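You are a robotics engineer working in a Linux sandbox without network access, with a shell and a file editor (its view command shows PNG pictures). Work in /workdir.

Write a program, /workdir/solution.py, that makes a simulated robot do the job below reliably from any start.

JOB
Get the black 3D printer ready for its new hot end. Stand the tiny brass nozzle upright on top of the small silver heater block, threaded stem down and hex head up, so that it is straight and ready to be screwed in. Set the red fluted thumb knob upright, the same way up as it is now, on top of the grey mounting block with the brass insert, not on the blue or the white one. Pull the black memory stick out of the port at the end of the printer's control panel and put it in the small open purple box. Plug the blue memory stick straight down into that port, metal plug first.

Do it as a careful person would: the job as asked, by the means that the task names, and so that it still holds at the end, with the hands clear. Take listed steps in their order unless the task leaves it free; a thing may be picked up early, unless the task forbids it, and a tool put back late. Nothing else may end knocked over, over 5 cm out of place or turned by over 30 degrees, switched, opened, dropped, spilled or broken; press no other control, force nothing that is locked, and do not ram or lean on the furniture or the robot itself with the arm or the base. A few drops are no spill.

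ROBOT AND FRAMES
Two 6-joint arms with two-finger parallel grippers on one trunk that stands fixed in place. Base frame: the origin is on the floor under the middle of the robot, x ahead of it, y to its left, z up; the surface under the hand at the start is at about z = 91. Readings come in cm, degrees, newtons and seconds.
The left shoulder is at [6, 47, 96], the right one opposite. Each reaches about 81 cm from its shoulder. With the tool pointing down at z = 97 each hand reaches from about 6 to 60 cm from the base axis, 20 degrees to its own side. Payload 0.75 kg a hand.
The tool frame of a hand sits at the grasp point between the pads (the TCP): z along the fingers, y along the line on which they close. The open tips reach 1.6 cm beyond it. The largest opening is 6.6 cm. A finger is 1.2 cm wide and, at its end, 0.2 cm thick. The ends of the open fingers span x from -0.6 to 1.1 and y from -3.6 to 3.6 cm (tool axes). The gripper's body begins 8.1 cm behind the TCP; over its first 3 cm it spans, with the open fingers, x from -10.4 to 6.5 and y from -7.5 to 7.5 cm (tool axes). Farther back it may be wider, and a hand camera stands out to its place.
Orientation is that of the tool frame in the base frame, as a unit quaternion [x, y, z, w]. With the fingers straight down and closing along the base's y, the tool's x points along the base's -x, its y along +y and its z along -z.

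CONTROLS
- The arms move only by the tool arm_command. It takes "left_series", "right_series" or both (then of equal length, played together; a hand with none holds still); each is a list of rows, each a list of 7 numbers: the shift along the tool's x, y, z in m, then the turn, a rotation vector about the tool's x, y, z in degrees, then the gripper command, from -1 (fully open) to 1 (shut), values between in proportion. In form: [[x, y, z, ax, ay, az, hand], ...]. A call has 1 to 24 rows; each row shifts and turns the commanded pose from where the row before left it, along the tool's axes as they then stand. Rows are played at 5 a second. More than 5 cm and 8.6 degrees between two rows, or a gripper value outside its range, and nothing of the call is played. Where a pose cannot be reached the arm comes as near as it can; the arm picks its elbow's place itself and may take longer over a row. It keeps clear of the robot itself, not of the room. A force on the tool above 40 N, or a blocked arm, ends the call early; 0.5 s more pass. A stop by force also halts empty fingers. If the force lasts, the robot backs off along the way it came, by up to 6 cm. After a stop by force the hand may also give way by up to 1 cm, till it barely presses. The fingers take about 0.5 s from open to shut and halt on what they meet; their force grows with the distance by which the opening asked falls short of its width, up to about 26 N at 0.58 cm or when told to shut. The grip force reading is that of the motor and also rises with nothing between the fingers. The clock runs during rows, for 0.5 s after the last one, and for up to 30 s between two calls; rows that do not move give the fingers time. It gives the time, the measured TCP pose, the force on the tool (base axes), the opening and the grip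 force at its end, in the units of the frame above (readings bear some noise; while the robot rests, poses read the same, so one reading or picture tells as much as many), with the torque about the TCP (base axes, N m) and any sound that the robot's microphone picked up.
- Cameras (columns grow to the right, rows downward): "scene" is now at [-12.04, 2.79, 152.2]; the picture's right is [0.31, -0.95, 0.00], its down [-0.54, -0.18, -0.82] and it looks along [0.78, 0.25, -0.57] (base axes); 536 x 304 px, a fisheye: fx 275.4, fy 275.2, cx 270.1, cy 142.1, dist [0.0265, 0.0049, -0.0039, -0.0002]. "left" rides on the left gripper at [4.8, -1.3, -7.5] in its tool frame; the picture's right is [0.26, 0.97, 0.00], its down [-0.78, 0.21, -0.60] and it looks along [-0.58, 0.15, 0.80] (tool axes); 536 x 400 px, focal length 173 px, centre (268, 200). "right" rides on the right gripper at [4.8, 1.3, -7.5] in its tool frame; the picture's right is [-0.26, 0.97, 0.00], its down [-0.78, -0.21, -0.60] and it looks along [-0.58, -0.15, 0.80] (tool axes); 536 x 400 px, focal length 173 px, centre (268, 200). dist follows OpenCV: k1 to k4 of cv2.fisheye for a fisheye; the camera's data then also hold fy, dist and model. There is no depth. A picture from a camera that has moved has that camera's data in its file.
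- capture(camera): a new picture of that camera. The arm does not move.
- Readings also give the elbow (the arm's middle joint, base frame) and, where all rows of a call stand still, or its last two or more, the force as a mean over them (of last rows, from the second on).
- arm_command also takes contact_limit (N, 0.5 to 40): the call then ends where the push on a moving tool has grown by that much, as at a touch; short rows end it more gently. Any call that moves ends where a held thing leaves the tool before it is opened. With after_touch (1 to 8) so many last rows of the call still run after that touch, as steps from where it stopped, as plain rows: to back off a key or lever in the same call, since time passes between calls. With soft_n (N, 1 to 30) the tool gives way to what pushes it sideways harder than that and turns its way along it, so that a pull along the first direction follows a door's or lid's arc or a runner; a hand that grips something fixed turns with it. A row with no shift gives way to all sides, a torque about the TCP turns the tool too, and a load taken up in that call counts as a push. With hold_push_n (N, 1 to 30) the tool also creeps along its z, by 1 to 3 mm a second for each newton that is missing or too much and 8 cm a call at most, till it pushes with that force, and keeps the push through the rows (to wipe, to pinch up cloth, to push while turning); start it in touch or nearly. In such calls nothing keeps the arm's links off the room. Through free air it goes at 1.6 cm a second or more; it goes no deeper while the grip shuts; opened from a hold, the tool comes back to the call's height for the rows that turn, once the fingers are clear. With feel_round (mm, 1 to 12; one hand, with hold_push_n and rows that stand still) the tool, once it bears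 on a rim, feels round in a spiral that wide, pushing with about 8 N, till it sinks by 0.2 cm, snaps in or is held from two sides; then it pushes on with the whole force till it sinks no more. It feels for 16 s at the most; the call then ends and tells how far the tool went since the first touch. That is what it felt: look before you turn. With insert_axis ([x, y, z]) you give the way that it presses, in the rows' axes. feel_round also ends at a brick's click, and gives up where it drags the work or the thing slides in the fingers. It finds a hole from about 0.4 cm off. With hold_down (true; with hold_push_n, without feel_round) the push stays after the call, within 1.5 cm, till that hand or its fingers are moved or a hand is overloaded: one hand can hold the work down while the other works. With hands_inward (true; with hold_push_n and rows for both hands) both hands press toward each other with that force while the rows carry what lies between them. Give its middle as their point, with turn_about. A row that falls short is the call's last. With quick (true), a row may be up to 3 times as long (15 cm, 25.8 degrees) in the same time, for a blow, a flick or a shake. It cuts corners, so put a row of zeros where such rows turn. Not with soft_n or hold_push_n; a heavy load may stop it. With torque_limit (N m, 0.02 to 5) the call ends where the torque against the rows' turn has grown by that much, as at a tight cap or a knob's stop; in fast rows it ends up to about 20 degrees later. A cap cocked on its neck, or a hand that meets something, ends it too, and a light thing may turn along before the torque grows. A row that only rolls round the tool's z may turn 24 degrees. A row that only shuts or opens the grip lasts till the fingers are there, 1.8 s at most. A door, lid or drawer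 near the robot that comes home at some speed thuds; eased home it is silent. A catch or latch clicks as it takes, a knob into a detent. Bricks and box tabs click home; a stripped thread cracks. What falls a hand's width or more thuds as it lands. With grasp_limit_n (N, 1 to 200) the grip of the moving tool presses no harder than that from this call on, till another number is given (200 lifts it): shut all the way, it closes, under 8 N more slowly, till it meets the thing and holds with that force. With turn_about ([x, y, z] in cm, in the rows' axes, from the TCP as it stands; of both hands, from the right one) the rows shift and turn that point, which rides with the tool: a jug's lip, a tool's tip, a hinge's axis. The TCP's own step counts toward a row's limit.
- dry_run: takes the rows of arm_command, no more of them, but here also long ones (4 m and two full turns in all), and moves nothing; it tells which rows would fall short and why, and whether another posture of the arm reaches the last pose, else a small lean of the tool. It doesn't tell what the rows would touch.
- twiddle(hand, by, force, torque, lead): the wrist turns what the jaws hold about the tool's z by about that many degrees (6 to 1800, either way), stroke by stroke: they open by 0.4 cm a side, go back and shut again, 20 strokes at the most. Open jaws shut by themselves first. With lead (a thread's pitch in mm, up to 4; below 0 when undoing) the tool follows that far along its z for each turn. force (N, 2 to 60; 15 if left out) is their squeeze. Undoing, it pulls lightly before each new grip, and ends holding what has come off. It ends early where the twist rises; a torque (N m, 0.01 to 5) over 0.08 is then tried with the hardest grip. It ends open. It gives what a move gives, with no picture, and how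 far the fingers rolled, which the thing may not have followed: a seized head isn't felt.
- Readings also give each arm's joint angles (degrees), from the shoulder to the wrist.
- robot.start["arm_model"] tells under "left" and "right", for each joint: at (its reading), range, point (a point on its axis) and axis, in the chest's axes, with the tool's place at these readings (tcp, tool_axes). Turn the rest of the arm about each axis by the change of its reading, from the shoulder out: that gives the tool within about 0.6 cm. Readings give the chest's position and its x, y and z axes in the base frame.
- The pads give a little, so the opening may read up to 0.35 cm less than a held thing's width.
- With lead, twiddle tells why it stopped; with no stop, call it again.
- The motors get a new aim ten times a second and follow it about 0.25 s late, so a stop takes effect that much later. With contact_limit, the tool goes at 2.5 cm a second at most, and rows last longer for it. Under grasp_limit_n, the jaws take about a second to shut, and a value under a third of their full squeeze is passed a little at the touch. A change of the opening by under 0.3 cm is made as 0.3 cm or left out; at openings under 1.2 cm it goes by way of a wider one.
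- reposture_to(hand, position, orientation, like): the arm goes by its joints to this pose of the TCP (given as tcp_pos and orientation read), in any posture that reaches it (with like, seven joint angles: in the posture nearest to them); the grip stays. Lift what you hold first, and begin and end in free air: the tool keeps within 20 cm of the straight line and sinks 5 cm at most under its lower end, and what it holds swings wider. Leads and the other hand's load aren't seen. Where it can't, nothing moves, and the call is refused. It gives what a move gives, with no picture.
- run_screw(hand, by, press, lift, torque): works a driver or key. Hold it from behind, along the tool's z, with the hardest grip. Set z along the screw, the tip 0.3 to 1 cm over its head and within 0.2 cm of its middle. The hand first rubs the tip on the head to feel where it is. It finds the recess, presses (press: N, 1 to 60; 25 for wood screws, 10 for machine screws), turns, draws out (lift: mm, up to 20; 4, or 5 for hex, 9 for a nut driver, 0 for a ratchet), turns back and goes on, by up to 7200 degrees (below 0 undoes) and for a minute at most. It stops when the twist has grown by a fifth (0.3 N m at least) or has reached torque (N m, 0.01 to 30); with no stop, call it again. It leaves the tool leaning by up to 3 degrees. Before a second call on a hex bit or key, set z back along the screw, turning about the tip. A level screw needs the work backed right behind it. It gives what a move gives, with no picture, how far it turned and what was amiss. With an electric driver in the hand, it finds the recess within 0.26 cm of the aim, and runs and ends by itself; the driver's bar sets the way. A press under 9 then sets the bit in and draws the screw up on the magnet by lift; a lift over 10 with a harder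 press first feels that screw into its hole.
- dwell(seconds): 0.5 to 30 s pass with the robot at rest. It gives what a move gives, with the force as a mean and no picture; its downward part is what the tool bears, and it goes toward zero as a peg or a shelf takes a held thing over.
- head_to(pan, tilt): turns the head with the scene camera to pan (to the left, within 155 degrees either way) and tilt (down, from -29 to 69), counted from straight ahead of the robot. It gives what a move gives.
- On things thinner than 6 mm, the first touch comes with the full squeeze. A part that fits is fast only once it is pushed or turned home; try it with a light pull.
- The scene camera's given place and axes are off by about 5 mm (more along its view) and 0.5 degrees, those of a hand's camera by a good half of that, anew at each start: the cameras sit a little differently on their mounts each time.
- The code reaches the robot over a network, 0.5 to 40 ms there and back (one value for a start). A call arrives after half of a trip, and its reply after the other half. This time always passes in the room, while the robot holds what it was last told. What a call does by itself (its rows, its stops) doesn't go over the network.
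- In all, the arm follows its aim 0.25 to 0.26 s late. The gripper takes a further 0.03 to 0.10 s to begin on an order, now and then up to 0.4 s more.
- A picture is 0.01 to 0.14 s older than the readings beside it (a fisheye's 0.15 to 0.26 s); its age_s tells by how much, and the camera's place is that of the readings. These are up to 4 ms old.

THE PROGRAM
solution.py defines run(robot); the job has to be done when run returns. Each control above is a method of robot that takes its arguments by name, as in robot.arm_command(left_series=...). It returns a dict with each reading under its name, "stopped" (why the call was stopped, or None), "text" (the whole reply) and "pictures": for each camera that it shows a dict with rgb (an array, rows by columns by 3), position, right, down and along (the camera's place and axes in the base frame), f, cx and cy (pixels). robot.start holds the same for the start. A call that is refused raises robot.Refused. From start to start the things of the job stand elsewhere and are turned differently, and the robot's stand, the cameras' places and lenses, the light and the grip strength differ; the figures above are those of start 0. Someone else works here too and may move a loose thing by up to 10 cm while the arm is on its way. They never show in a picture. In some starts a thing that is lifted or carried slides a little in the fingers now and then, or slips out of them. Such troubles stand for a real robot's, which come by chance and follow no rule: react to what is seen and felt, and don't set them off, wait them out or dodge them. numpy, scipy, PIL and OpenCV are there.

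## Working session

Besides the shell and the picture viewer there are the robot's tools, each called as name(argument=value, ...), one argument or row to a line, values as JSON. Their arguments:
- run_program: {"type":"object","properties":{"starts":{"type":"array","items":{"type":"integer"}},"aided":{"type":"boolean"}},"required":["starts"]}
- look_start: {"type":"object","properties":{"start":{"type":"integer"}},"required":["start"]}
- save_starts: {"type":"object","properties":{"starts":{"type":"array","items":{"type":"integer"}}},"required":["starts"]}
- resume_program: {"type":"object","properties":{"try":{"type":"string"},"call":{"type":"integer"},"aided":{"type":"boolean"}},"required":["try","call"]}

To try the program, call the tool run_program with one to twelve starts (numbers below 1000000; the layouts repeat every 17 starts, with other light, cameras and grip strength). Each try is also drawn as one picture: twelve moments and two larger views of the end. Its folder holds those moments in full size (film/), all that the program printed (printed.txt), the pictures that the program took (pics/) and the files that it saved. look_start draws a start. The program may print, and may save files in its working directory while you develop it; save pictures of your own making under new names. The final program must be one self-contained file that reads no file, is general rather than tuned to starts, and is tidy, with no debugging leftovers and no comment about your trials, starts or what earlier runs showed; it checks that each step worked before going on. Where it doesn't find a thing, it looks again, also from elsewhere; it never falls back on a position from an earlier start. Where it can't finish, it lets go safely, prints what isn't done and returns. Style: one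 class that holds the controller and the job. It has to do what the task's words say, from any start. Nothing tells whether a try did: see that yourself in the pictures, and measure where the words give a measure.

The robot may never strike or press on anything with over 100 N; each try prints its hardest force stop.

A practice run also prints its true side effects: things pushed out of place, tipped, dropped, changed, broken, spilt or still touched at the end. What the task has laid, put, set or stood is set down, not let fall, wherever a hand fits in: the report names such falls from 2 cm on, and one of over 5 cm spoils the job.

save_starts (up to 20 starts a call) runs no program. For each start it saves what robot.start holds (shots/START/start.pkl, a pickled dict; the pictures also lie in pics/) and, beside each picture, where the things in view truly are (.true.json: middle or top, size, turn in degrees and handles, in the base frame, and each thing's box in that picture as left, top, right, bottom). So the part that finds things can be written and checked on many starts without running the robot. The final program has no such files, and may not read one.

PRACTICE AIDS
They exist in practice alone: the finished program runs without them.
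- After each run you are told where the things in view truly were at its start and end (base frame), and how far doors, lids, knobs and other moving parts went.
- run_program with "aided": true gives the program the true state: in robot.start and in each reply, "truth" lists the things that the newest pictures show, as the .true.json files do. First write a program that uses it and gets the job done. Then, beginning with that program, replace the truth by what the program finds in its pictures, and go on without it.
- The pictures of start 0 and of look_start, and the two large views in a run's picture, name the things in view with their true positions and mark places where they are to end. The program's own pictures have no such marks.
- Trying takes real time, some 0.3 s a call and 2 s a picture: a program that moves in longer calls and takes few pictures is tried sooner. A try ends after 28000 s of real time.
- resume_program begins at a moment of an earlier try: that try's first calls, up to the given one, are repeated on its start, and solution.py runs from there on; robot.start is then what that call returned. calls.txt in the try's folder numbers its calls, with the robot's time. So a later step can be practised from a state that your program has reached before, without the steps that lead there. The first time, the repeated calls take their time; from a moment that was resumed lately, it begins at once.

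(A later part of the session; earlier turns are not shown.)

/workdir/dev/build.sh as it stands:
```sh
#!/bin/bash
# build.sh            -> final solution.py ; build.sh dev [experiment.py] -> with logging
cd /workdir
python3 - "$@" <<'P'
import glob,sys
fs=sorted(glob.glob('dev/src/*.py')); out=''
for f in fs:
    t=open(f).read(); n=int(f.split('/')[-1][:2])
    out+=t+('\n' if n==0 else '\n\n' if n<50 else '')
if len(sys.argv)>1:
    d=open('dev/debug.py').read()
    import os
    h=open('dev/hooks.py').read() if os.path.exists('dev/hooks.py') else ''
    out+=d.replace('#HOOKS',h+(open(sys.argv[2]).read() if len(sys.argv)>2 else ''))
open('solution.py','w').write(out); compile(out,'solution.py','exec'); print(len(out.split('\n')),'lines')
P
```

run_program(
  starts=[102,103,104,105,106,107,108,109,110,111,112,113],
)

```text
start 102: the program ran to its end; ended at 344 s after 214 calls; force stops 0; side effects: none; picture: runs/022_start102/film.png
truly, at the start (base frame, cm): heater block middle [46.8, 13.8, 91.5], turned 157.0 degrees; red fluted knob middle [42.8, 5.7, 92.0], turned -165.0 degrees; grey mounting block middle [54.8, 23.9, 92.0], turned -87.0 degrees; black memory stick middle [46.0, -9.6, 99.1], turned -180.0 degrees; purple project box middle [32.8, 1.3, 92.3], turned -17.0 degrees; blue memory stick middle [45.4, 22.1, 91.4], turned 70.0 degrees; printer one stick port top [46.0, -9.6, 96.5], turned 180.0 degrees; printer one front right levelling wheel middle [48.2, -25.3, 98.0], turned to 0.0 degrees (shut -180.0, open 180.0); printer one mode dial middle [63.0, -7.2, 95.5], turned to -0.0 degrees (shut 0.0, open 240.0); printer one print head middle [61.1, -36.9, 122.7], slid to 0.0 (shut -13.0, open 14.0)
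truly, at the end (base frame, cm): heater block middle [46.8, 13.8, 91.5], turned 157.0 degrees; red fluted knob middle [54.6, 23.8, 94.0], turned 158.0 degrees; grey mounting block middle [54.8, 23.9, 92.0], turned -88.0 degrees; black memory stick middle [33.0, 1.2, 92.3], turned -20.0 degrees; purple project box middle [32.8, 1.3, 92.3], turned -17.0 degrees; blue memory stick middle [46.1, -9.6, 99.1], turned -177.0 degrees; printer one stick port top [46.0, -9.6, 96.5], turned 180.0 degrees; printer two power button middle [18.3, -72.1, 102.8], slid to -0.0 (shut 0.0, open 0.2); printer one back right levelling wheel middle [48.2, -50.7, 98.0], turned to 0.0 degrees (shut -180.0, open 180.0); printer one front right levelling wheel middle [48.2, -25.3, 98.0], turned to 0.0 degrees (shut -180.0, open 180.0); printer two mode dial middle [3.5, -72.7, 104.0], turned to -0.0 degrees (shut 0.0, open 240.0); printer two start button middle [-2.0, -72.6, 103.2], slid to -0.0 (shut 0.0, open 0.2); blank memory stick middle [58.0, 42.0, 93.6], turned 90.0 degrees; printer one bed middle [61.0, -38.0, 100.1], slid to 0.0 (shut -9.0, open 7.0); printer one print head middle [61.1, -36.9, 122.7], slid to 0.0 (shut -13.0, open 14.0)
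truly, parts that move: printer one front right levelling wheel turns from -180 (shut) to 180 (open) degrees: 0 at the start, 0 to 0 on the way, 0 at the end; printer one mode dial turns from 0 (shut) to 240 (open) degrees: -0 at the start, -0 to -0 on the way, -0 at the end; printer one print head slides from -130 (shut) to 140 (open) mm: 0 at the start, 0 to 0 on the way, 0 at the end; printer two power button slides from 0 (shut) to 2 (open) mm: -0 at the start, -0 to -0 on the way, -0 at the end; printer one bed slides from -90 (shut) to 70 (open) mm: 0 at the start, 0 to 0 on the way, 0 at the end; printer one back right levelling wheel turns from -180 (shut) to 180 (open) degrees: 0 at the start, 0 to 0 on the way, 0 at the end; printer two mode dial turns from 0 (shut) to 240 (open) degrees: -0 at the start, -0 to -0 on the way, -0 at the end; printer two start button slides from 0 (shut) to 2 (open) mm: -0 at the start, -0 to -0 on the way, -0 at the end
The printer is ready.

start 103: the program ran to its end; ended at 394 s after 257 calls; force stops 0; side effects: none; picture: runs/022_start103/film.png
truly, at the start (base frame, cm): heater block middle [59.7, 16.2, 91.5], turned -158.0 degrees; red fluted knob middle [33.7, 6.0, 92.0], turned -127.0 degrees; grey mounting block middle [56.8, 25.9, 92.0], turned 41.0 degrees; black memory stick middle [46.0, -9.6, 99.1], turned -180.0 degrees; purple project box middle [34.4, -3.8, 92.3], turned 136.0 degrees; blue memory stick middle [45.4, 22.1, 91.4], turned 70.0 degrees; printer one stick port top [46.0, -9.6, 96.5], turned 180.0 degrees; printer one back right levelling wheel middle [48.2, -50.7, 98.0], turned to 0.0 degrees (shut -180.0, open 180.0); printer two power button middle [18.3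, -72.1, 102.8], slid to -0.0 (shut 0.0, open 0.2); printer one print head middle [61.1, -36.9, 122.7], slid to 0.0 (shut -13.0, open 14.0); printer one front right levelling wheel middle [48.2, -25.3, 98.0], turned to 0.0 degrees (shut -180.0, open 180.0); printer one bed middle [61.0, -38.0, 100.1], slid to 0.0 (shut -9.0, open 7.0); printer two mode dial middle [3.5, -72.7, 104.0], turned to -0.0 degrees (shut 0.0, open 240.0); printer one gantry middle [67.9, -39.0, 123.1], slid to 16.0 (shut 0.0, open 36.0); printer two start button middle [-2.0, -72.6, 103.2], slid to -0.0 (shut 0.0, open 0.2); blank memory stick middle [58.0, 42.0, 93.6], turned 90.0 degrees
truly, at the end (base frame, cm): brass nozzle middle [59.6, 16.4, 93.1], turned -93.0 degrees; heater block middle [59.7, 16.2, 91.5], turned -158.0 degrees; red fluted knob middle [56.9, 25.8, 94.0], turned -20.0 degrees; grey mounting block middle [56.8, 25.9, 92.0], turned 40.0 degrees; black memory stick middle [34.9, -4.3, 92.3], turned -43.0 degrees; purple project box middle [34.4, -3.8, 92.3], turned 136.0 degrees; blue memory stick middle [46.1, -9.5, 99.1], turned -179.0 degrees; printer one stick port top [46.0, -9.6, 96.5], turned 180.0 degrees; printer two power button middle [18.3, -72.1, 102.8], slid to -0.0 (shut 0.0, open 0.2); printer one back right levelling wheel middle [48.2, -50.7, 98.0], turned to 0.0 degrees (shut -180.0, open 180.0); printer two mode dial middle [3.5, -72.7, 104.0], turned to -0.0 degrees (shut 0.0, open 240.0); printer one front right levelling wheel middle [48.2, -25.3, 98.0], turned to 0.0 degrees (shut -180.0, open 180.0); printer two start button middle [-2.0, -72.6, 103.2], slid to -0.0 (shut 0.0, open 0.2); blank memory stick middle [58.0, 42.0, 93.6], turned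 90.0 degrees; printer one bed middle [61.0, -38.0, 100.1], slid to 0.0 (shut -9.0, open 7.0); printer one print head middle [61.1, -36.9, 122.7], slid to 0.0 (shut -13.0, open 14.0)
truly, parts that move: printer one back right levelling wheel turns from -180 (shut) to 180 (open) degrees: 0 at the start, 0 to 0 on the way, 0 at the end; printer two power button slides from 0 (shut) to 2 (open) mm: -0 at the start, -0 to -0 on the way, -0 at the end; printer one print head slides from -130 (shut) to 140 (open) mm: 0 at the start, 0 to 0 on the way, 0 at the end; printer one front right levelling wheel turns from -180 (shut) to 180 (open) degrees: 0 at the start, 0 to 0 on the way, 0 at the end; printer one bed slides from -90 (shut) to 70 (open) mm: 0 at the start, 0 to 0 on the way, 0 at the end; printer two mode dial turns from 0 (shut) to 240 (open) degrees: -0 at the start, -0 to -0 on the way, -0 at the end; printer one gantry slides from 0 (shut) to 360 (open) mm: 160 at the start, 160 to 160 on the way, 160 at the end; printer two start button slides from 0 (shut) to 2 (open) mm: -0 at the start, -0 to -0 on the way, -0 at the end
Trouble: the plug does not go into the port.
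The printer is ready.

start 104: the program ran to its end; ended at 282 s after 167 calls; force stops 0; side effects: none; picture: runs/022_start104/film.png
truly, at the start (base frame, cm): heater block middle [45.1, -2.3, 91.5], turned 63.0 degrees; red fluted knob middle [39.7, 14.6, 92.0], turned -83.0 degrees; grey mounting block middle [56.9, 15.6, 92.0], turned -151.0 degrees; black memory stick middle [46.0, -9.6, 99.1], turned -180.0 degrees; purple project box middle [33.8, 0.6, 92.3], turned -158.0 degrees; blue memory stick middle [45.4, 22.1, 91.4], turned 70.0 degrees; printer one stick port top [46.0, -9.6, 96.5], turned 180.0 degrees; printer one back right levelling wheel middle [48.2, -50.7, 98.0], turned to 0.0 degrees (shut -180.0, open 180.0); printer two power button middle [18.3, -72.1, 102.8], slid to -0.0 (shut 0.0, open 0.2); printer one print head middle [61.1, -36.9, 122.7], slid to 0.0 (shut -13.0, open 14.0); printer one front right levelling wheel middle [48.2, -25.3, 98.0], turned to 0.0 degrees (shut -180.0, open 180.0); printer one bed middle [61.0, -38.0, 100.1], slid to 0.0 (shut -9.0, open 7.0); printer one gantry middle [67.9, -39.0, 123.1], slid to 16.0 (shut 0.0, open 36.0); printer two start button middle [-2.0, -72.6, 103.2], slid to -0.0 (shut 0.0, open 0.2)
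truly, at the end (base frame, cm): brass nozzle middle [45.1, -2.3, 93.1], turned -115.0 degrees; heater block middle [45.1, -2.3, 91.5], turned 63.0 degrees; red fluted knob middle [57.1, 15.6, 94.0], turned -16.0 degrees; grey mounting block middle [56.9, 15.6, 92.0], turned -151.0 degrees; black memory stick middle [34.2, 0.9, 92.3], turned 27.0 degrees; purple project box middle [33.8, 0.6, 92.3], turned -158.0 degrees; blue memory stick middle [46.1, -9.6, 99.1], turned -180.0 degrees; printer one stick port top [46.0, -9.6, 96.5], turned 180.0 degrees; printer two power button middle [18.3, -72.1, 102.8], slid to -0.0 (shut 0.0, open 0.2); printer one back right levelling wheel middle [48.2, -50.7, 98.0], turned to 0.0 degrees (shut -180.0, open 180.0); printer one front right levelling wheel middle [48.2, -25.3, 98.0], turned to 0.0 degrees (shut -180.0, open 180.0); printer two mode dial middle [3.5, -72.7, 104.0], turned to -0.0 degrees (shut 0.0, open 240.0); printer two start button middle [-2.0, -72.6, 103.2], slid to -0.0 (shut 0.0, open 0.2); blank memory stick middle [58.0, 42.0, 93.6], turned 90.0 degrees; printer two stop button middle [-6.0, -71.8, 102.6], slid to -0.0 (shut 0.0, open 0.2); printer one bed middle [61.0, -38.0, 100.1], slid to 0.0 (shut -9.0, open 7.0)
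truly, parts that move: printer one back right levelling wheel turns from -180 (shut) to 180 (open) degrees: 0 at the start, 0 to 0 on the way, 0 at the end; printer two power button slides from 0 (shut) to 2 (open) mm: -0 at the start, -0 to -0 on the way, -0 at the end; printer one print head slides from -130 (shut) to 140 (open) mm: 0 at the start, 0 to 0 on the way, 0 at the end; printer one front right levelling wheel turns from -180 (shut) to 180 (open) degrees: 0 at the start, 0 to 0 on the way, 0 at the end; printer one bed slides from -90 (shut) to 70 (open) mm: 0 at the start, 0 to 0 on the way, 0 at the end; printer one gantry slides from 0 (shut) to 360 (open) mm: 160 at the start, 160 to 160 on the way, 160 at the end; printer two start button slides from 0 (shut) to 2 (open) mm: -0 at the start, -0 to -0 on the way, -0 at the end; printer two stop button slides from 0 (shut) to 2 (open) mm: -0 at the start, -0 to -0 on the way, -0 at the end
The printer is ready.

start 105: the program ran to its end; ended at 316 s after 178 calls; force stops 0; side effects: none; picture: runs/022_start105/film.png
truly, at the start (base frame, cm): brass nozzle middle [35.6, 5.9, 92.0], turned 160.0 degrees; heater block middle [43.9, -0.3, 91.5], turned -98.0 degrees; red fluted knob middle [45.6, 6.7, 92.0], turned -146.0 degrees; grey mounting block middle [58.8, 3.3, 92.0], turned -104.0 degrees; black memory stick middle [46.0, -9.6, 99.1], turned -180.0 degrees; purple project box middle [37.5, -8.0, 92.3], turned -163.0 degrees; blue memory stick middle [45.4, 22.1, 91.4], turned 70.0 degrees; printer one stick port top [46.0, -9.6, 96.5], turned 180.0 degrees; printer one front right levelling wheel middle [48.2, -25.3, 98.0], turned to 0.0 degrees (shut -180.0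, open 180.0); printer one start button middle [57.5, -7.1, 94.7], slid to -0.0 (shut 0.0, open 0.2); printer one print head middle [61.1, -36.9, 122.7], slid to 0.0 (shut -13.0, open 14.0); printer one mode dial middle [63.0, -7.2, 95.5], turned to -0.0 degrees (shut 0.0, open 240.0)
truly, at the end (base frame, cm): red fluted knob middle [59.0, 3.4, 94.0], turned -131.0 degrees; grey mounting block middle [58.8, 3.3, 92.0], turned -104.0 degrees; black memory stick middle [38.4, -7.7, 92.3], turned 18.0 degrees; purple project box middle [37.8, -7.9, 92.3], turned -163.0 degrees; blue memory stick middle [46.0, -9.5, 99.1], turned -180.0 degrees; printer one stick port top [46.0, -9.6, 96.5], turned 180.0 degrees; printer two power button middle [18.3, -72.1, 102.8], slid to -0.0 (shut 0.0, open 0.2); printer one back right levelling wheel middle [48.2, -50.7, 98.0], turned to 0.0 degrees (shut -180.0, open 180.0); printer one front right levelling wheel middle [48.2, -25.3, 98.0], turned to 0.0 degrees (shut -180.0, open 180.0); printer two mode dial middle [3.5, -72.7, 104.0], turned to -0.0 degrees (shut 0.0, open 240.0); printer two start button middle [-2.0, -72.6, 103.2], slid to -0.0 (shut 0.0, open 0.2); blank memory stick middle [58.0, 42.0, 93.6], turned 90.0 degrees; printer one bed middle [61.0, -38.0, 100.1], slid to 0.0 (shut -9.0, open 7.0); printer one print head middle [61.1, -36.9, 122.7], slid to 0.0 (shut -13.0, open 14.0)
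truly, parts that move: printer one front right levelling wheel turns from -180 (shut) to 180 (open) degrees: 0 at the start, 0 to 0 on the way, 0 at the end; printer one start button slides from 0 (shut) to 2 (open) mm: -0 at the start, -0 to -0 on the way, -0 at the end; printer one print head slides from -130 (shut) to 140 (open) mm: 0 at the start, 0 to 0 on the way, 0 at the end; printer one mode dial turns from 0 (shut) to 240 (open) degrees: -0 at the start, -0 to -0 on the way, -0 at the end; printer two power button slides from 0 (shut) to 2 (open) mm: -0 at the start, -0 to -0 on the way, -0 at the end; printer one back right levelling wheel turns from -180 (shut) to 180 (open) degrees: 0 at the start, 0 to 0 on the way, 0 at the end; printer two mode dial turns from 0 (shut) to 240 (open) degrees: -0 at the start, -0 to -0 on the way, -0 at the end; printer two start button slides from 0 (shut) to 2 (open) mm: -0 at the start, -0 to -0 on the way, -0 at the end
The printer is ready.

start 106: the program ran to its end; ended at 1381 s after 544 calls; force stops 0; side effects: none; picture: runs/022_start106/film.png
truly, at the start (base frame, cm): heater block middle [41.8, 9.5, 91.5], turned 21.0 degrees; red fluted knob middle [38.3, 25.0, 92.0], turned 64.0 degrees; grey mounting block middle [56.8, 18.3, 92.0], turned 166.0 degrees; black memory stick middle [46.0, -9.6, 99.1], turned -180.0 degrees; purple project box middle [34.5, 3.3, 92.3], turned 118.0 degrees; blue memory stick middle [45.4, 22.1, 91.4], turned 70.0 degrees; printer one stick port top [46.0, -9.6, 96.5], turned 180.0 degrees; printer one back right levelling wheel middle [48.2, -50.7, 98.0], turned to 0.0 degrees (shut -180.0, open 180.0); printer one print head middle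 [61.1, -36.9, 122.7], slid to 0.0 (shut -13.0, open 14.0); printer one front right levelling wheel middle [48.2, -25.3, 98.0], turned to 0.0 degrees (shut -180.0, open 180.0); printer one bed middle [61.0, -38.0, 100.1], slid to 0.0 (shut -9.0, open 7.0); printer one gantry middle [67.9, -39.0, 123.1], slid to 16.0 (shut 0.0, open 36.0); blank memory stick middle [58.0, 42.0, 93.6], turned 90.0 degrees
truly, at the end (base frame, cm): brass nozzle middle [41.8, 9.6, 93.1], turned 64.0 degrees; heater block middle [41.8, 9.5, 91.5], turned 21.0 degrees; red fluted knob middle [56.8, 18.5, 94.0], turned 91.0 degrees; grey mounting block middle [56.8, 18.3, 92.0], turned 166.0 degrees; black memory stick middle [34.7, 4.2, 92.3], turned 35.0 degrees; purple project box middle [34.4, 3.3, 92.3], turned 118.0 degrees; blue memory stick middle [33.7, 3.3, 91.8], turned -148.0 degrees; printer one stick port top [46.0, -9.6, 96.5], turned 180.0 degrees; printer two power button middle [18.3, -72.1, 102.8], slid to -0.0 (shut 0.0, open 0.2); printer one back right levelling wheel middle [48.2, -50.7, 98.0], turned to 0.0 degrees (shut -180.0, open 180.0); printer one front right levelling wheel middle [48.2, -25.3, 98.0], turned to 0.0 degrees (shut -180.0, open 180.0); printer two mode dial middle [3.5, -72.7, 104.0], turned to -0.0 degrees (shut 0.0, open 240.0); printer two start button middle [-2.0, -72.6, 103.2], slid to -0.0 (shut 0.0, open 0.2); blank memory stick middle [58.0, 42.0, 93.6], turned 90.0 degrees; printer two stop button middle [-6.0, -71.8, 102.6], slid to -0.0 (shut 0.0, open 0.2); printer one bed middle [61.0, -38.0, 100.1], slid to 0.0 (shut -9.0, open 7.0)
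truly, parts that move: printer one back right levelling wheel turns from -180 (shut) to 180 (open) degrees: 0 at the start, 0 to 0 on the way, 0 at the end; printer one print head slides from -130 (shut) to 140 (open) mm: 0 at the start, 0 to 0 on the way, 0 at the end; printer one front right levelling wheel turns from -180 (shut) to 180 (open) degrees: 0 at the start, 0 to 0 on the way, 0 at the end; printer one bed slides from -90 (shut) to 70 (open) mm: 0 at the start, 0 to 0 on the way, 0 at the end; printer one gantry slides from 0 (shut) to 360 (open) mm: 160 at the start, 160 to 160 on the way, 160 at the end; printer two power button slides from 0 (shut) to 2 (open) mm: -0 at the start, -0 to -0 on the way, -0 at the end; printer two mode dial turns from 0 (shut) to 240 (open) degrees: -0 at the start, -0 to -0 on the way, -0 at the end; printer two start button slides from 0 (shut) to 2 (open) mm: -0 at the start, -0 to -0 on the way, -0 at the end
Trouble: the black stick is nowhere to be seen.
Trouble: the blue stick cannot be reached.
Not done: plug the blue stick in.

start 107: the program ran to its end; ended at 345 s after 200 calls; force stops 0; side effects: none; picture: runs/022_start107/film.png
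truly, at the start (base frame, cm): brass nozzle middle [36.0, -14.8, 92.0], turned -170.0 degrees; heater block middle [65.9, -27.0, 91.5], turned -36.0 degrees; red fluted knob middle [40.5, -5.3, 92.0], turned 122.0 degrees; grey mounting block middle [64.0, -11.1, 92.0], turned -99.0 degrees; black memory stick middle [51.0, -34.6, 99.1], turned -180.0 degrees; purple project box middle [39.4, -34.7, 92.3], turned 54.0 degrees; blue memory stick middle [50.4, -2.9, 91.4], turned 70.0 degrees; printer one stick port top [51.0, -34.6, 96.5], turned 180.0 degrees; printer one front right levelling wheel middle [53.2, -50.3, 98.0], turned to 0.0 degrees (shut -180.0, open 180.0); orange gearbox gear middle [63.0, 50.0, 91.6], turned 90.0 degrees; blue gearbox gear middle [63.0, 58.0, 91.6], turned 90.0 degrees; printer one mode dial middle [68.0, -32.2, 95.5], turned to -0.0 degrees (shut 0.0, open 240.0)
truly, at the end (base frame, cm): heater block middle [65.9, -27.0, 91.5], turned -36.0 degrees; red fluted knob middle [64.0, -11.1, 94.0], turned 101.0 degrees; grey mounting block middle [64.0, -11.1, 92.0], turned -99.0 degrees; black memory stick middle [39.1, -35.4, 92.3], turned -122.0 degrees; purple project box middle [39.3, -34.8, 92.3], turned 54.0 degrees; blue memory stick middle [51.0, -34.6, 99.1], turned 180.0 degrees; printer one stick port top [51.0, -34.6, 96.5], turned 180.0 degrees; printer one front right levelling wheel middle [53.2, -50.3, 98.0], turned to 0.0 degrees (shut -180.0, open 180.0)
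truly, parts that move: printer one front right levelling wheel turns from -180 (shut) to 180 (open) degrees: 0 at the start, 0 to 0 on the way, 0 at the end; printer one mode dial turns from 0 (shut) to 240 (open) degrees: -0 at the start, -0 to -0 on the way, -0 at the end; printer one bed slides from -90 (shut) to 70 (open) mm: 0 at the start, 0 to 0 on the way, 0 at the end; printer one front left levelling wheel turns from -180 (shut) to 180 (open) degrees: 0 at the start, 0 to 0 on the way, 0 at the end; printer one print head slides from -130 (shut) to 140 (open) mm: 0 at the start, 0 to 0 on the way, 0 at the end; printer one stop button slides from 0 (shut) to 2 (open) mm: -0 at the start, -0 to -0 on the way, -0 at the end; printer one start button slides from 0 (shut) to 2 (open) mm: -0 at the start, -0 to -0 on the way, -0 at the end; printer one power button slides from 0 (shut) to 2 (open) mm: -0 at the start, -0 to -0 on the way, -0 at the end
The printer is ready.

start 108: the program ran to its end; ended at 288 s after 166 calls; force stops 0; side effects: none; picture: runs/022_start108/film.png
truly, at the start (base frame, cm): brass nozzle middle [32.6, 6.4, 92.0], turned 61.0 degrees; heater block middle [50.4, -2.3, 91.5], turned 85.0 degrees; red fluted knob middle [33.5, 16.0, 92.0], turned 48.0 degrees; grey mounting block middle [63.3, 23.1, 92.0], turned 65.0 degrees; black memory stick middle [46.0, -9.6, 99.1], turned -180.0 degrees; purple project box middle [33.4, -10.8, 92.3], turned -161.0 degrees; blue memory stick middle [45.4, 22.1, 91.4], turned 70.0 degrees; printer one stick port top [46.0, -9.6, 96.5], turned 180.0 degrees; printer one front right levelling wheel middle [48.2, -25.3, 98.0], turned to 0.0 degrees (shut -180.0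, open 180.0); printer one mode dial middle [63.0, -7.2, 95.5], turned to -0.0 degrees (shut 0.0, open 240.0); blank memory stick middle [58.0, 42.0, 93.6], turned 90.0 degrees; printer one print head middle [61.1, -36.9, 122.7], slid to 0.0 (shut -13.0, open 14.0)
truly, at the end (base frame, cm): brass nozzle middle [50.4, -2.4, 93.1], turned 76.0 degrees; heater block middle [50.4, -2.3, 91.5], turned 84.0 degrees; red fluted knob middle [63.4, 23.1, 94.0], turned 65.0 degrees; grey mounting block middle [63.3, 23.1, 92.0], turned 65.0 degrees; black memory stick middle [33.7, -10.8, 92.3], turned 17.0 degrees; purple project box middle [33.4, -10.8, 92.3], turned -161.0 degrees; blue memory stick middle [45.9, -9.6, 99.1], turned -178.0 degrees; printer one stick port top [46.0, -9.6, 96.5], turned 180.0 degrees; printer two power button middle [18.3, -72.1, 102.8], slid to -0.0 (shut 0.0, open 0.2); printer one back right levelling wheel middle [48.2, -50.7, 98.0], turned to 0.0 degrees (shut -180.0, open 180.0); printer one front right levelling wheel middle [48.2, -25.3, 98.0], turned to 0.0 degrees (shut -180.0, open 180.0); printer two mode dial middle [3.5, -72.7, 104.0], turned to -0.0 degrees (shut 0.0, open 240.0); printer two start button middle [-2.0, -72.6, 103.2], slid to -0.0 (shut 0.0, open 0.2); blank memory stick middle [58.0, 42.0, 93.6], turned 90.0 degrees; printer two stop button middle [-6.0, -71.8, 102.6], slid to -0.0 (shut 0.0, open 0.2); printer one bed middle [61.0, -38.0, 100.1], slid to 0.0 (shut -9.0, open 7.0)
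truly, parts that move: printer one front right levelling wheel turns from -180 (shut) to 180 (open) degrees: 0 at the start, 0 to 0 on the way, 0 at the end; printer one mode dial turns from 0 (shut) to 240 (open) degrees: -0 at the start, -0 to -0 on the way, -0 at the end; printer one print head slides from -130 (shut) to 140 (open) mm: 0 at the start, 0 to 0 on the way, 0 at the end; printer one back right levelling wheel turns from -180 (shut) to 180 (open) degrees: 0 at the start, 0 to 0 on the way, 0 at the end; printer one bed slides from -90 (shut) to 70 (open) mm: 0 at the start, 0 to 0 on the way, 0 at the end; printer two power button slides from 0 (shut) to 2 (open) mm: -0 at the start, -0 to -0 on the way, -0 at the end; printer two mode dial turns from 0 (shut) to 240 (open) degrees: -0 at the start, -0 to -0 on the way, -0 at the end; printer two start button slides from 0 (shut) to 2 (open) mm: -0 at the start, -0 to -0 on the way, -0 at the end
The printer is ready.

start 109: the program ran to its end; ended at 314 s after 194 calls; force stops 0; side effects: none; picture: runs/022_start109/film.png
truly, at the start (base frame, cm): heater block middle [55.7, 8.5, 91.5], turned -149.0 degrees; red fluted knob middle [43.7, 27.2, 92.0], turned -85.0 degrees; grey mounting block middle [61.0, 16.1, 92.0], turned -140.0 degrees; black memory stick middle [46.0, -9.6, 99.1], turned -180.0 degrees; purple project box middle [32.3, -2.1, 92.3], turned -134.0 degrees; blue memory stick middle [45.4, 22.1, 91.4], turned 70.0 degrees; printer one stick port top [46.0, -9.6, 96.5], turned 180.0 degrees; printer one back right levelling wheel middle [48.2, -50.7, 98.0], turned to 0.0 degrees (shut -180.0, open 180.0); printer two power button middle [18.3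, -72.1, 102.8], slid to -0.0 (shut 0.0, open 0.2); printer one print head middle [61.1, -36.9, 122.7], slid to 0.0 (shut -13.0, open 14.0); printer one front right levelling wheel middle [48.2, -25.3, 98.0], turned to 0.0 degrees (shut -180.0, open 180.0); printer one bed middle [61.0, -38.0, 100.1], slid to 0.0 (shut -9.0, open 7.0); printer one gantry middle [67.9, -39.0, 123.1], slid to 16.0 (shut 0.0, open 36.0); printer two start button middle [-2.0, -72.6, 103.2], slid to -0.0 (shut 0.0, open 0.2); blank memory stick middle [58.0, 42.0, 93.6], turned 90.0 degrees
truly, at the end (base frame, cm): brass nozzle middle [55.8, 8.4, 93.1], turned 83.0 degrees; heater block middle [55.7, 8.5, 91.5], turned -149.0 degrees; red fluted knob middle [61.0, 16.0, 94.0], turned -75.0 degrees; grey mounting block middle [61.0, 16.1, 92.0], turned -140.0 degrees; black memory stick middle [32.7, -1.6, 92.3], turned 71.0 degrees; purple project box middle [32.3, -2.0, 92.3], turned -134.0 degrees; blue memory stick middle [46.1, -9.6, 99.1], turned -177.0 degrees; printer one stick port top [46.0, -9.6, 96.5], turned 180.0 degrees; printer two power button middle [18.3, -72.1, 102.8], slid to -0.0 (shut 0.0, open 0.2); printer one back right levelling wheel middle [48.2, -50.7, 98.0], turned to 0.0 degrees (shut -180.0, open 180.0); printer one front right levelling wheel middle [48.2, -25.3, 98.0], turned to 0.0 degrees (shut -180.0, open 180.0); printer two mode dial middle [3.5, -72.7, 104.0], turned to -0.0 degrees (shut 0.0, open 240.0); printer two start button middle [-2.0, -72.6, 103.2], slid to -0.0 (shut 0.0, open 0.2); blank memory stick middle [58.0, 42.0, 93.6], turned 90.0 degrees; printer two stop button middle [-6.0, -71.8, 102.6], slid to -0.0 (shut 0.0, open 0.2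); printer one bed middle [61.0, -38.0, 100.1], slid to 0.0 (shut -9.0, open 7.0)
truly, parts that move: printer one back right levelling wheel turns from -180 (shut) to 180 (open) degrees: 0 at the start, 0 to 0 on the way, 0 at the end; printer two power button slides from 0 (shut) to 2 (open) mm: -0 at the start, -0 to -0 on the way, -0 at the end; printer one print head slides from -130 (shut) to 140 (open) mm: 0 at the start, 0 to 0 on the way, 0 at the end; printer one front right levelling wheel turns from -180 (shut) to 180 (open) degrees: 0 at the start, 0 to 0 on the way, 0 at the end; printer one bed slides from -90 (shut) to 70 (open) mm: 0 at the start, 0 to 0 on the way, 0 at the end; printer one gantry slides from 0 (shut) to 360 (open) mm: 160 at the start, 160 to 160 on the way, 160 at the end; printer two start button slides from 0 (shut) to 2 (open) mm: -0 at the start, -0 to -0 on the way, -0 at the end; printer two stop button slides from 0 (shut) to 2 (open) mm: -0 at the start, -0 to -0 on the way, -0 at the end
The printer is ready.

start 110: the program ran to its end; ended at 319 s after 185 calls; force stops 0; side effects: none; picture: runs/022_start110/film.png
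truly, at the start (base frame, cm): heater block middle [50.1, 13.0, 91.5], turned 78.0 degrees; red fluted knob middle [35.3, 25.4, 92.0], turned 14.0 degrees; grey mounting block middle [55.0, 10.5, 92.0], turned 92.0 degrees; black memory stick middle [46.0, -9.6, 99.1], turned -180.0 degrees; purple project box middle [39.2, -5.4, 92.3], turned -178.0 degrees; blue memory stick middle [45.4, 22.1, 91.4], turned 70.0 degrees; printer one stick port top [46.0, -9.6, 96.5], turned -180.0 degrees; printer one front right levelling wheel middle [48.2, -25.3, 98.0], turned to 0.0 degrees (shut -180.0, open 180.0); printer one mode dial middle [63.0, -7.1, 95.5], turned to -0.0 degrees (shut 0.0, open 240.0); printer one print head middle [61.1, -36.8, 122.7], slid to 0.0 (shut -13.0, open 14.0)
truly, at the end (base frame, cm): red fluted knob middle [55.1, 10.5, 94.0], turned -12.0 degrees; grey mounting block middle [55.0, 10.5, 92.0], turned 92.0 degrees; purple project box middle [39.3, -5.4, 92.3], turned -178.0 degrees; blue memory stick middle [46.1, -9.5, 99.1], turned -179.0 degrees; printer one stick port top [46.0, -9.6, 96.5], turned -180.0 degrees; printer one back right levelling wheel middle [48.2, -50.7, 98.0], turned to 0.0 degrees (shut -180.0, open 180.0); printer two power button middle [18.3, -72.1, 102.8], slid to -0.0 (shut 0.0, open 0.2); printer one front right levelling wheel middle [48.2, -25.3, 98.0], turned to 0.0 degrees (shut -180.0, open 180.0); printer two mode dial middle [3.5, -72.7, 104.0], turned to -0.0 degrees (shut 0.0, open 240.0); printer two start button middle [-2.0, -72.6, 103.2], slid to -0.0 (shut 0.0, open 0.2); blank memory stick middle [58.0, 42.0, 93.6], turned 90.0 degrees; printer two stop button middle [-6.0, -71.8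, 102.6], slid to -0.0 (shut 0.0, open 0.2); printer one bed middle [61.0, -38.0, 100.1], slid to 0.0 (shut -9.0, open 7.0); printer one print head middle [61.1, -36.8, 122.7], slid to 0.0 (shut -13.0, open 14.0)
truly, parts that move: printer one front right levelling wheel turns from -180 (shut) to 180 (open) degrees: 0 at the start, 0 to 0 on the way, 0 at the end; printer one mode dial turns from 0 (shut) to 240 (open) degrees: -0 at the start, -0 to -0 on the way, -0 at the end; printer one print head slides from -130 (shut) to 140 (open) mm: 0 at the start, 0 to 0 on the way, 0 at the end; printer two power button slides from 0 (shut) to 2 (open) mm: -0 at the start, -0 to -0 on the way, -0 at the end; printer two mode dial turns from 0 (shut) to 240 (open) degrees: -0 at the start, -0 to -0 on the way, -0 at the end; printer one bed slides from -90 (shut) to 70 (open) mm: 0 at the start, 0 to 0 on the way, 0 at the end; printer one back right levelling wheel turns from -180 (shut) to 180 (open) degrees: 0 at the start, 0 to 0 on the way, 0 at the end; printer two start button slides from 0 (shut) to 2 (open) mm: -0 at the start, -0 to -0 on the way, -0 at the end
The printer is ready.

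start 111: the program ran to its end; ended at 322 s after 196 calls; force stops 0; side effects: none; picture: runs/022_start111/film.png
truly, at the start (base frame, cm): heater block middle [52.9, 7.7, 91.5], turned -17.0 degrees; red fluted knob middle [38.2, 11.8, 92.0], turned 120.0 degrees; grey mounting block middle [59.6, -0.5, 92.0], turned -6.0 degrees; black memory stick middle [51.0, -14.6, 99.1], turned -180.0 degrees; purple project box middle [38.9, -18.7, 92.3], turned -26.0 degrees; blue memory stick middle [50.4, 17.1, 91.4], turned 70.0 degrees; printer one stick port top [51.0, -14.6, 96.5], turned 180.0 degrees; printer one front right levelling wheel middle [53.2, -30.3, 98.0], turned to 0.0 degrees (shut -180.0, open 180.0)
truly, at the end (base frame, cm): heater block middle [52.9, 7.7, 91.5], turned -17.0 degrees; red fluted knob middle [59.6, -0.5, 94.0], turned 44.0 degrees; grey mounting block middle [59.6, -0.5, 92.0], turned -6.0 degrees; black memory stick middle [39.3, -18.9, 92.3], turned -26.0 degrees; purple project box middle [38.9, -18.7, 92.3], turned -26.0 degrees; blue memory stick middle [51.1, -14.6, 99.1], turned -180.0 degrees; printer one stick port top [51.0, -14.6, 96.5], turned 180.0 degrees; printer two power button middle [23.3, -77.1, 102.8], slid to -0.0 (shut 0.0, open 0.2); printer one back right levelling wheel middle [53.2, -55.7, 98.0], turned to 0.0 degrees (shut -180.0, open 180.0); printer one front right levelling wheel middle [53.2, -30.3, 98.0], turned to 0.0 degrees (shut -180.0, open 180.0); printer two mode dial middle [8.5, -77.7, 104.0], turned to -0.0 degrees (shut 0.0, open 240.0); printer two start button middle [3.0, -77.6, 103.2], slid to -0.0 (shut 0.0, open 0.2); blank memory stick middle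 [63.0, 37.0, 93.6], turned 90.0 degrees
truly, parts that move: printer one front right levelling wheel turns from -180 (shut) to 180 (open) degrees: 0 at the start, 0 to 0 on the way, 0 at the end; printer two power button slides from 0 (shut) to 2 (open) mm: -0 at the start, -0 to -0 on the way, -0 at the end; printer two mode dial turns from 0 (shut) to 240 (open) degrees: -0 at the start, -0 to -0 on the way, -0 at the end; printer two start button slides from 0 (shut) to 2 (open) mm: -0 at the start, -0 to -0 on the way, -0 at the end; printer two stop button slides from 0 (shut) to 2 (open) mm: -0 at the start, -0 to -0 on the way, -0 at the end; printer one back right levelling wheel turns from -180 (shut) to 180 (open) degrees: 0 at the start, 0 to 0 on the way, 0 at the end; printer one mode dial turns from 0 (shut) to 240 (open) degrees: -0 at the start, -0 to -0 on the way, -0 at the end; printer one bed slides from -90 (shut) to 70 (open) mm: 0 at the start, 0 to 0 on the way, 0 at the end
The printer is ready.

start 112: the program ran to its end; ended at 305 s after 187 calls; force stops 0; side effects: none; picture: runs/022_start112/film.png
truly, at the start (base frame, cm): heater block middle [46.3, -2.9, 91.5], turned -11.0 degrees; red fluted knob middle [31.3, -17.5, 92.0], turned 142.0 degrees; grey mounting block middle [62.9, -15.7, 92.0], turned -31.0 degrees; black memory stick middle [46.0, -29.6, 99.1], turned -180.0 degrees; purple project box middle [32.2, -37.3, 92.3], turned 176.0 degrees; blue memory stick middle [45.4, 2.1, 91.4], turned 70.0 degrees; printer one stick port top [46.0, -29.6, 96.5], turned 180.0 degrees; printer one front right levelling wheel middle [48.2, -45.3, 98.0], turned to 0.0 degrees (shut -180.0, open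 180.0); orange gearbox gear middle [58.0, 55.0, 91.6], turned 90.0 degrees; printer one mode dial middle [63.0, -27.2, 95.5], turned to -0.0 degrees (shut 0.0, open 240.0); blue gearbox gear middle [58.0, 63.0, 91.6], turned 90.0 degrees; printer one print head middle [61.1, -56.9, 122.7], slid to 0.0 (shut -13.0, open 14.0); blank memory stick middle [58.0, 22.0, 93.6], turned 90.0 degrees
truly, at the end (base frame, cm): brass nozzle middle [46.2, -3.0, 93.1], turned -12.0 degrees; heater block middle [46.3, -2.9, 91.5], turned -11.0 degrees; red fluted knob middle [62.9, -15.6, 94.0], turned 120.0 degrees; grey mounting block middle [62.9, -15.7, 92.0], turned -31.0 degrees; black memory stick middle [32.5, -37.3, 92.3], turned -5.0 degrees; purple project box middle [32.3, -37.3, 92.3], turned 176.0 degrees; blue memory stick middle [46.1, -29.6, 99.1], turned 180.0 degrees; printer one stick port top [46.0, -29.6, 96.5], turned 180.0 degrees; printer one front right levelling wheel middle [48.2, -45.3, 98.0], turned to 0.0 degrees (shut -180.0, open 180.0); printer one stop button middle [53.5, -26.3, 94.1], slid to -0.0 (shut 0.0, open 0.2); printer one start button middle [57.5, -27.1, 94.7], slid to -0.0 (shut 0.0, open 0.2); orange gearbox gear middle [58.0, 55.0, 91.6], turned 90.0 degrees; printer one bed middle [61.0, -58.0, 100.1], slid to 0.0 (shut -9.0, open 7.0); printer one print head middle [61.1, -56.9, 122.7], slid to 0.0 (shut -13.0, open 14.0)
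truly, parts that move: printer one front right levelling wheel turns from -180 (shut) to 180 (open) degrees: 0 at the start, 0 to 0 on the way, 0 at the end; printer one mode dial turns from 0 (shut) to 240 (open) degrees: -0 at the start, -0 to -0 on the way, -0 at the end; printer one print head slides from -130 (shut) to 140 (open) mm: 0 at the start, 0 to 0 on the way, 0 at the end; printer one bed slides from -90 (shut) to 70 (open) mm: 0 at the start, 0 to 0 on the way, 0 at the end; printer one stop button slides from 0 (shut) to 2 (open) mm: -0 at the start, -0 to -0 on the way, -0 at the end; printer one start button slides from 0 (shut) to 2 (open) mm: -0 at the start, -0 to -0 on the way, -0 at the end; printer one power button slides from 0 (shut) to 2 (open) mm: -0 at the start, -0 to -0 on the way, -0 at the end; insert press ram slides from 0 (shut) to 40 (open) mm: -0 at the start, -0 to -0 on the way, -0 at the end
The printer is ready.

start 113: the program ran to its end; ended at 307 s after 189 calls; force stops 0; side effects: none; picture: runs/022_start113/film.png
truly, at the start (base frame, cm): heater block middle [60.7, -16.7, 91.5], turned 11.0 degrees; red fluted knob middle [57.5, 5.8, 92.0], turned 129.0 degrees; grey mounting block middle [64.4, -6.7, 92.0], turned 130.0 degrees; black memory stick middle [51.0, -24.6, 99.1], turned -180.0 degrees; purple project box middle [38.2, -32.4, 92.3], turned 82.0 degrees; blue memory stick middle [50.4, 7.1, 91.4], turned 70.0 degrees; printer one stick port top [51.0, -24.6, 96.5], turned 180.0 degrees; printer one front right levelling wheel middle [53.2, -40.3, 98.0], turned to 0.0 degrees (shut -180.0, open 180.0); ball bearing middle [63.0, 35.0, 91.3], turned 90.0 degrees; orange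 gearbox gear middle [63.0, 60.0, 91.6], turned 90.0 degrees; blank memory stick middle [63.0, 27.0, 93.6], turned 90.0 degrees
truly, at the end (base frame, cm): heater block middle [60.7, -16.7, 91.5], turned 11.0 degrees; red fluted knob middle [64.4, -6.6, 94.0], turned 139.0 degrees; grey mounting block middle [64.4, -6.7, 92.0], turned 130.0 degrees; black memory stick middle [38.3, -32.9, 92.3], turned -96.0 degrees; purple project box middle [38.2, -32.7, 92.3], turned 82.0 degrees; blue memory stick middle [51.0, -24.6, 99.1], turned 180.0 degrees; printer one stick port top [51.0, -24.6, 96.5], turned 180.0 degrees; printer one front right levelling wheel middle [53.2, -40.3, 98.0], turned to 0.0 degrees (shut -180.0, open 180.0); printer one back right levelling wheel middle [53.2, -65.7, 98.0], turned to 0.0 degrees (shut -180.0, open 180.0)
truly, parts that move: printer one front right levelling wheel turns from -180 (shut) to 180 (open) degrees: 0 at the start, 0 to 0 on the way, 0 at the end; printer one mode dial turns from 0 (shut) to 240 (open) degrees: -0 at the start, -0 to -0 on the way, -0 at the end; printer one bed slides from -90 (shut) to 70 (open) mm: 0 at the start, 0 to 0 on the way, 0 at the end; printer one front left levelling wheel turns from -180 (shut) to 180 (open) degrees: 0 at the start, 0 to 0 on the way, 0 at the end; printer one print head slides from -130 (shut) to 140 (open) mm: 0 at the start, 0 to 0 on the way, 0 at the end; printer one stop button slides from 0 (shut) to 2 (open) mm: -0 at the start, -0 to -0 on the way, -0 at the end; printer one start button slides from 0 (shut) to 2 (open) mm: -0 at the start, -0 to -0 on the way, -0 at the end; printer one power button slides from 0 (shut) to 2 (open) mm: -0 at the start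, -0 to -0 on the way, -0 at the end
The printer is ready.
```

View /workdir/runs/022_start106/film.png

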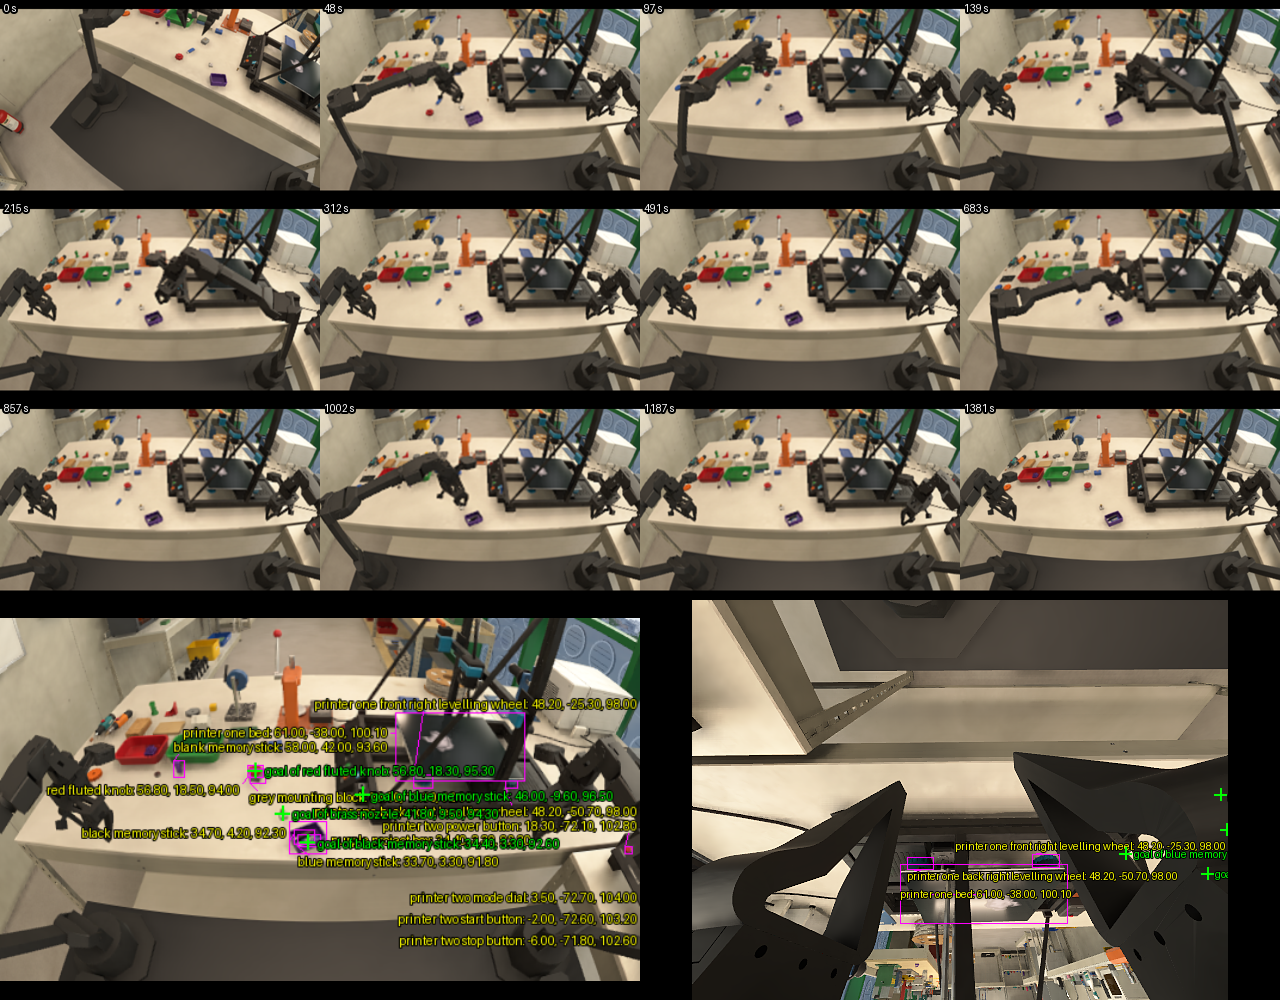

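```bash
cd /workdir; ls runs/022_start106 runs/022_start106/film; ls runs/022_start106/pics | grep png | tr '\n' ' '; cat dev/mont.py; bash dev/build.sh dev
```

```text
runs/022_start106:
calls.txt
film
film.png
pics
printed.txt
solution.py

runs/022_start106/film:
00_0s.png
01_48s.png
02_97s.png
03_139s.png
04_215s.png
05_312s.png
06_491s.png
07_683s.png
08_857s.png
09_1002s.png
10_1187s.png
11_1381s.png
000_left.png 000_right.png 000_scene.png 005_scene.png 008_right.png 010_right.png 014_left.png 017_left.png 019_left.png 022_left.png 024_left.png 028_left.png 030_left.png 038_left.png 041_left.png 048_left.png 052_left.png 054_left.png 063_left.png 065_left.png 075_left.png 080_right.png 094_right.png 096_right.png 104_right.png 109_left.png 112_left.png 114_left.png 117_scene.png 119_left.png 121_left.png 124_left.png 126_left.png 131_right.png 133_right.png 136_right.png 138_right.png 141_scene.png 143_left.png 147_right.png 150_left.png 154_right.png 158_left.png 161_right.png 166_left.png 169_right.png 173_left.png 177_right.png 182_left.png 185_right.png 188_left.png 191_right.png 196_left.png 198_left.png 202_right.png 207_left.png 210_right.png 215_left.png 218_right.png 222_left.png 224_left.png 227_right.png 232_left.png 235_right.png 238_left.png 243_right.png 247_left.png 251_right.png 255_left.png 259_right.png 265_left.png 269_right.png 271_left.png 275_right.png 279_left.png 281_left.png 285_right.png 290_left.png 293_right.png 297_left.png 302_right.png 305_left.png 308_right.png 312_left.png 314_left.png 316_left.png 318_left.png 321_right.png 324_left.png 329_right.png 333_left.png 337_right.png 340_left.png 345_right.png 349_left.png 353_right.png 355_left.png 359_right.png 363_left.png 365_left.png 369_right.png 373_left.png 377_right.png 380_left.png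 384_right.png 388_left.png 390_left.png 397_left.png 403_left.png 404_right.png 406_left.png 407_right.png 419_right.png 421_right.png 438_right.png 448_left.png 450_left.png 452_left.png 455_left.png 457_left.png 459_scene.png 461_left.png 463_left.png 465_left.png 467_left.png 469_left.png 471_left.png 473_left.png 475_left.png 477_left.png 481_right.png 484_right.png 495_right.png 497_right.png 505_right.png 507_right.png 510_right.png 512_right.png 514_scene.png 516_left.png 519_right.png 522_left.png 525_right.png 528_left.png 531_right.png 536_left.png 539_right.png 542_left.png 546_right.png 551_left.png 555_right.png 557_left.png 561_right.png 565_left.png 567_left.png 571_right.png 575_left.png 578_right.png 582_left.png 587_right.png 590_left.png 593_right.png 596_left.png 599_right.png import sys,cv2,numpy as np,glob,os
def mont(files,out,cols=2,scale=1.5,crop=None):
    ims=[]
    for f in files:
        a=cv2.imread(f) if isinstance(f,str) else f
        if crop: a=a[crop[1]:crop[3],crop[0]:crop[2]]
        a=cv2.resize(a,None,fx=scale,fy=scale,interpolation=cv2.INTER_CUBIC)
        if isinstance(f,str): cv2.putText(a,os.path.basename(f)[:-4],(3,14),0,0.5,(0,255,255),1)
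        ims.append(a)
    H=max(a.shape[0] for a in ims);W=max(a.shape[1] for a in ims)
    ims=[cv2.copyMakeBorder(a,0,H-a.shape[0]+2,0,W-a.shape[1]+2,cv2.BORDER_CONSTANT) for a in ims]
    while len(ims)%cols: ims.append(ims[0]*0)
    cv2.imwrite(out,np.vstack([np.hstack(ims[i:i+cols]) for i in range(0,len(ims),cols)]))
if __name__=='__main__':
    # dir cols scale crop|- ids...
    d,cols,scale,crop=sys.argv[1:5]
    fs=[]
    for i in sys.argv[5:]:
        fs+=sorted(glob.glob(f'{d}/pics/{i}*.png'))
    mont(fs,'/workdir/v/m.png',int(cols),float(scale),None if crop=='-' else [int(x) for x in crop.split(',')])
2033 lines
```

```bash
cd /workdir; python3 dev/mont.py runs/022_start106 3 0.85 - 096 104 109 112 114 119 121 124 126 131 133 136
```

```text
(no output)
```

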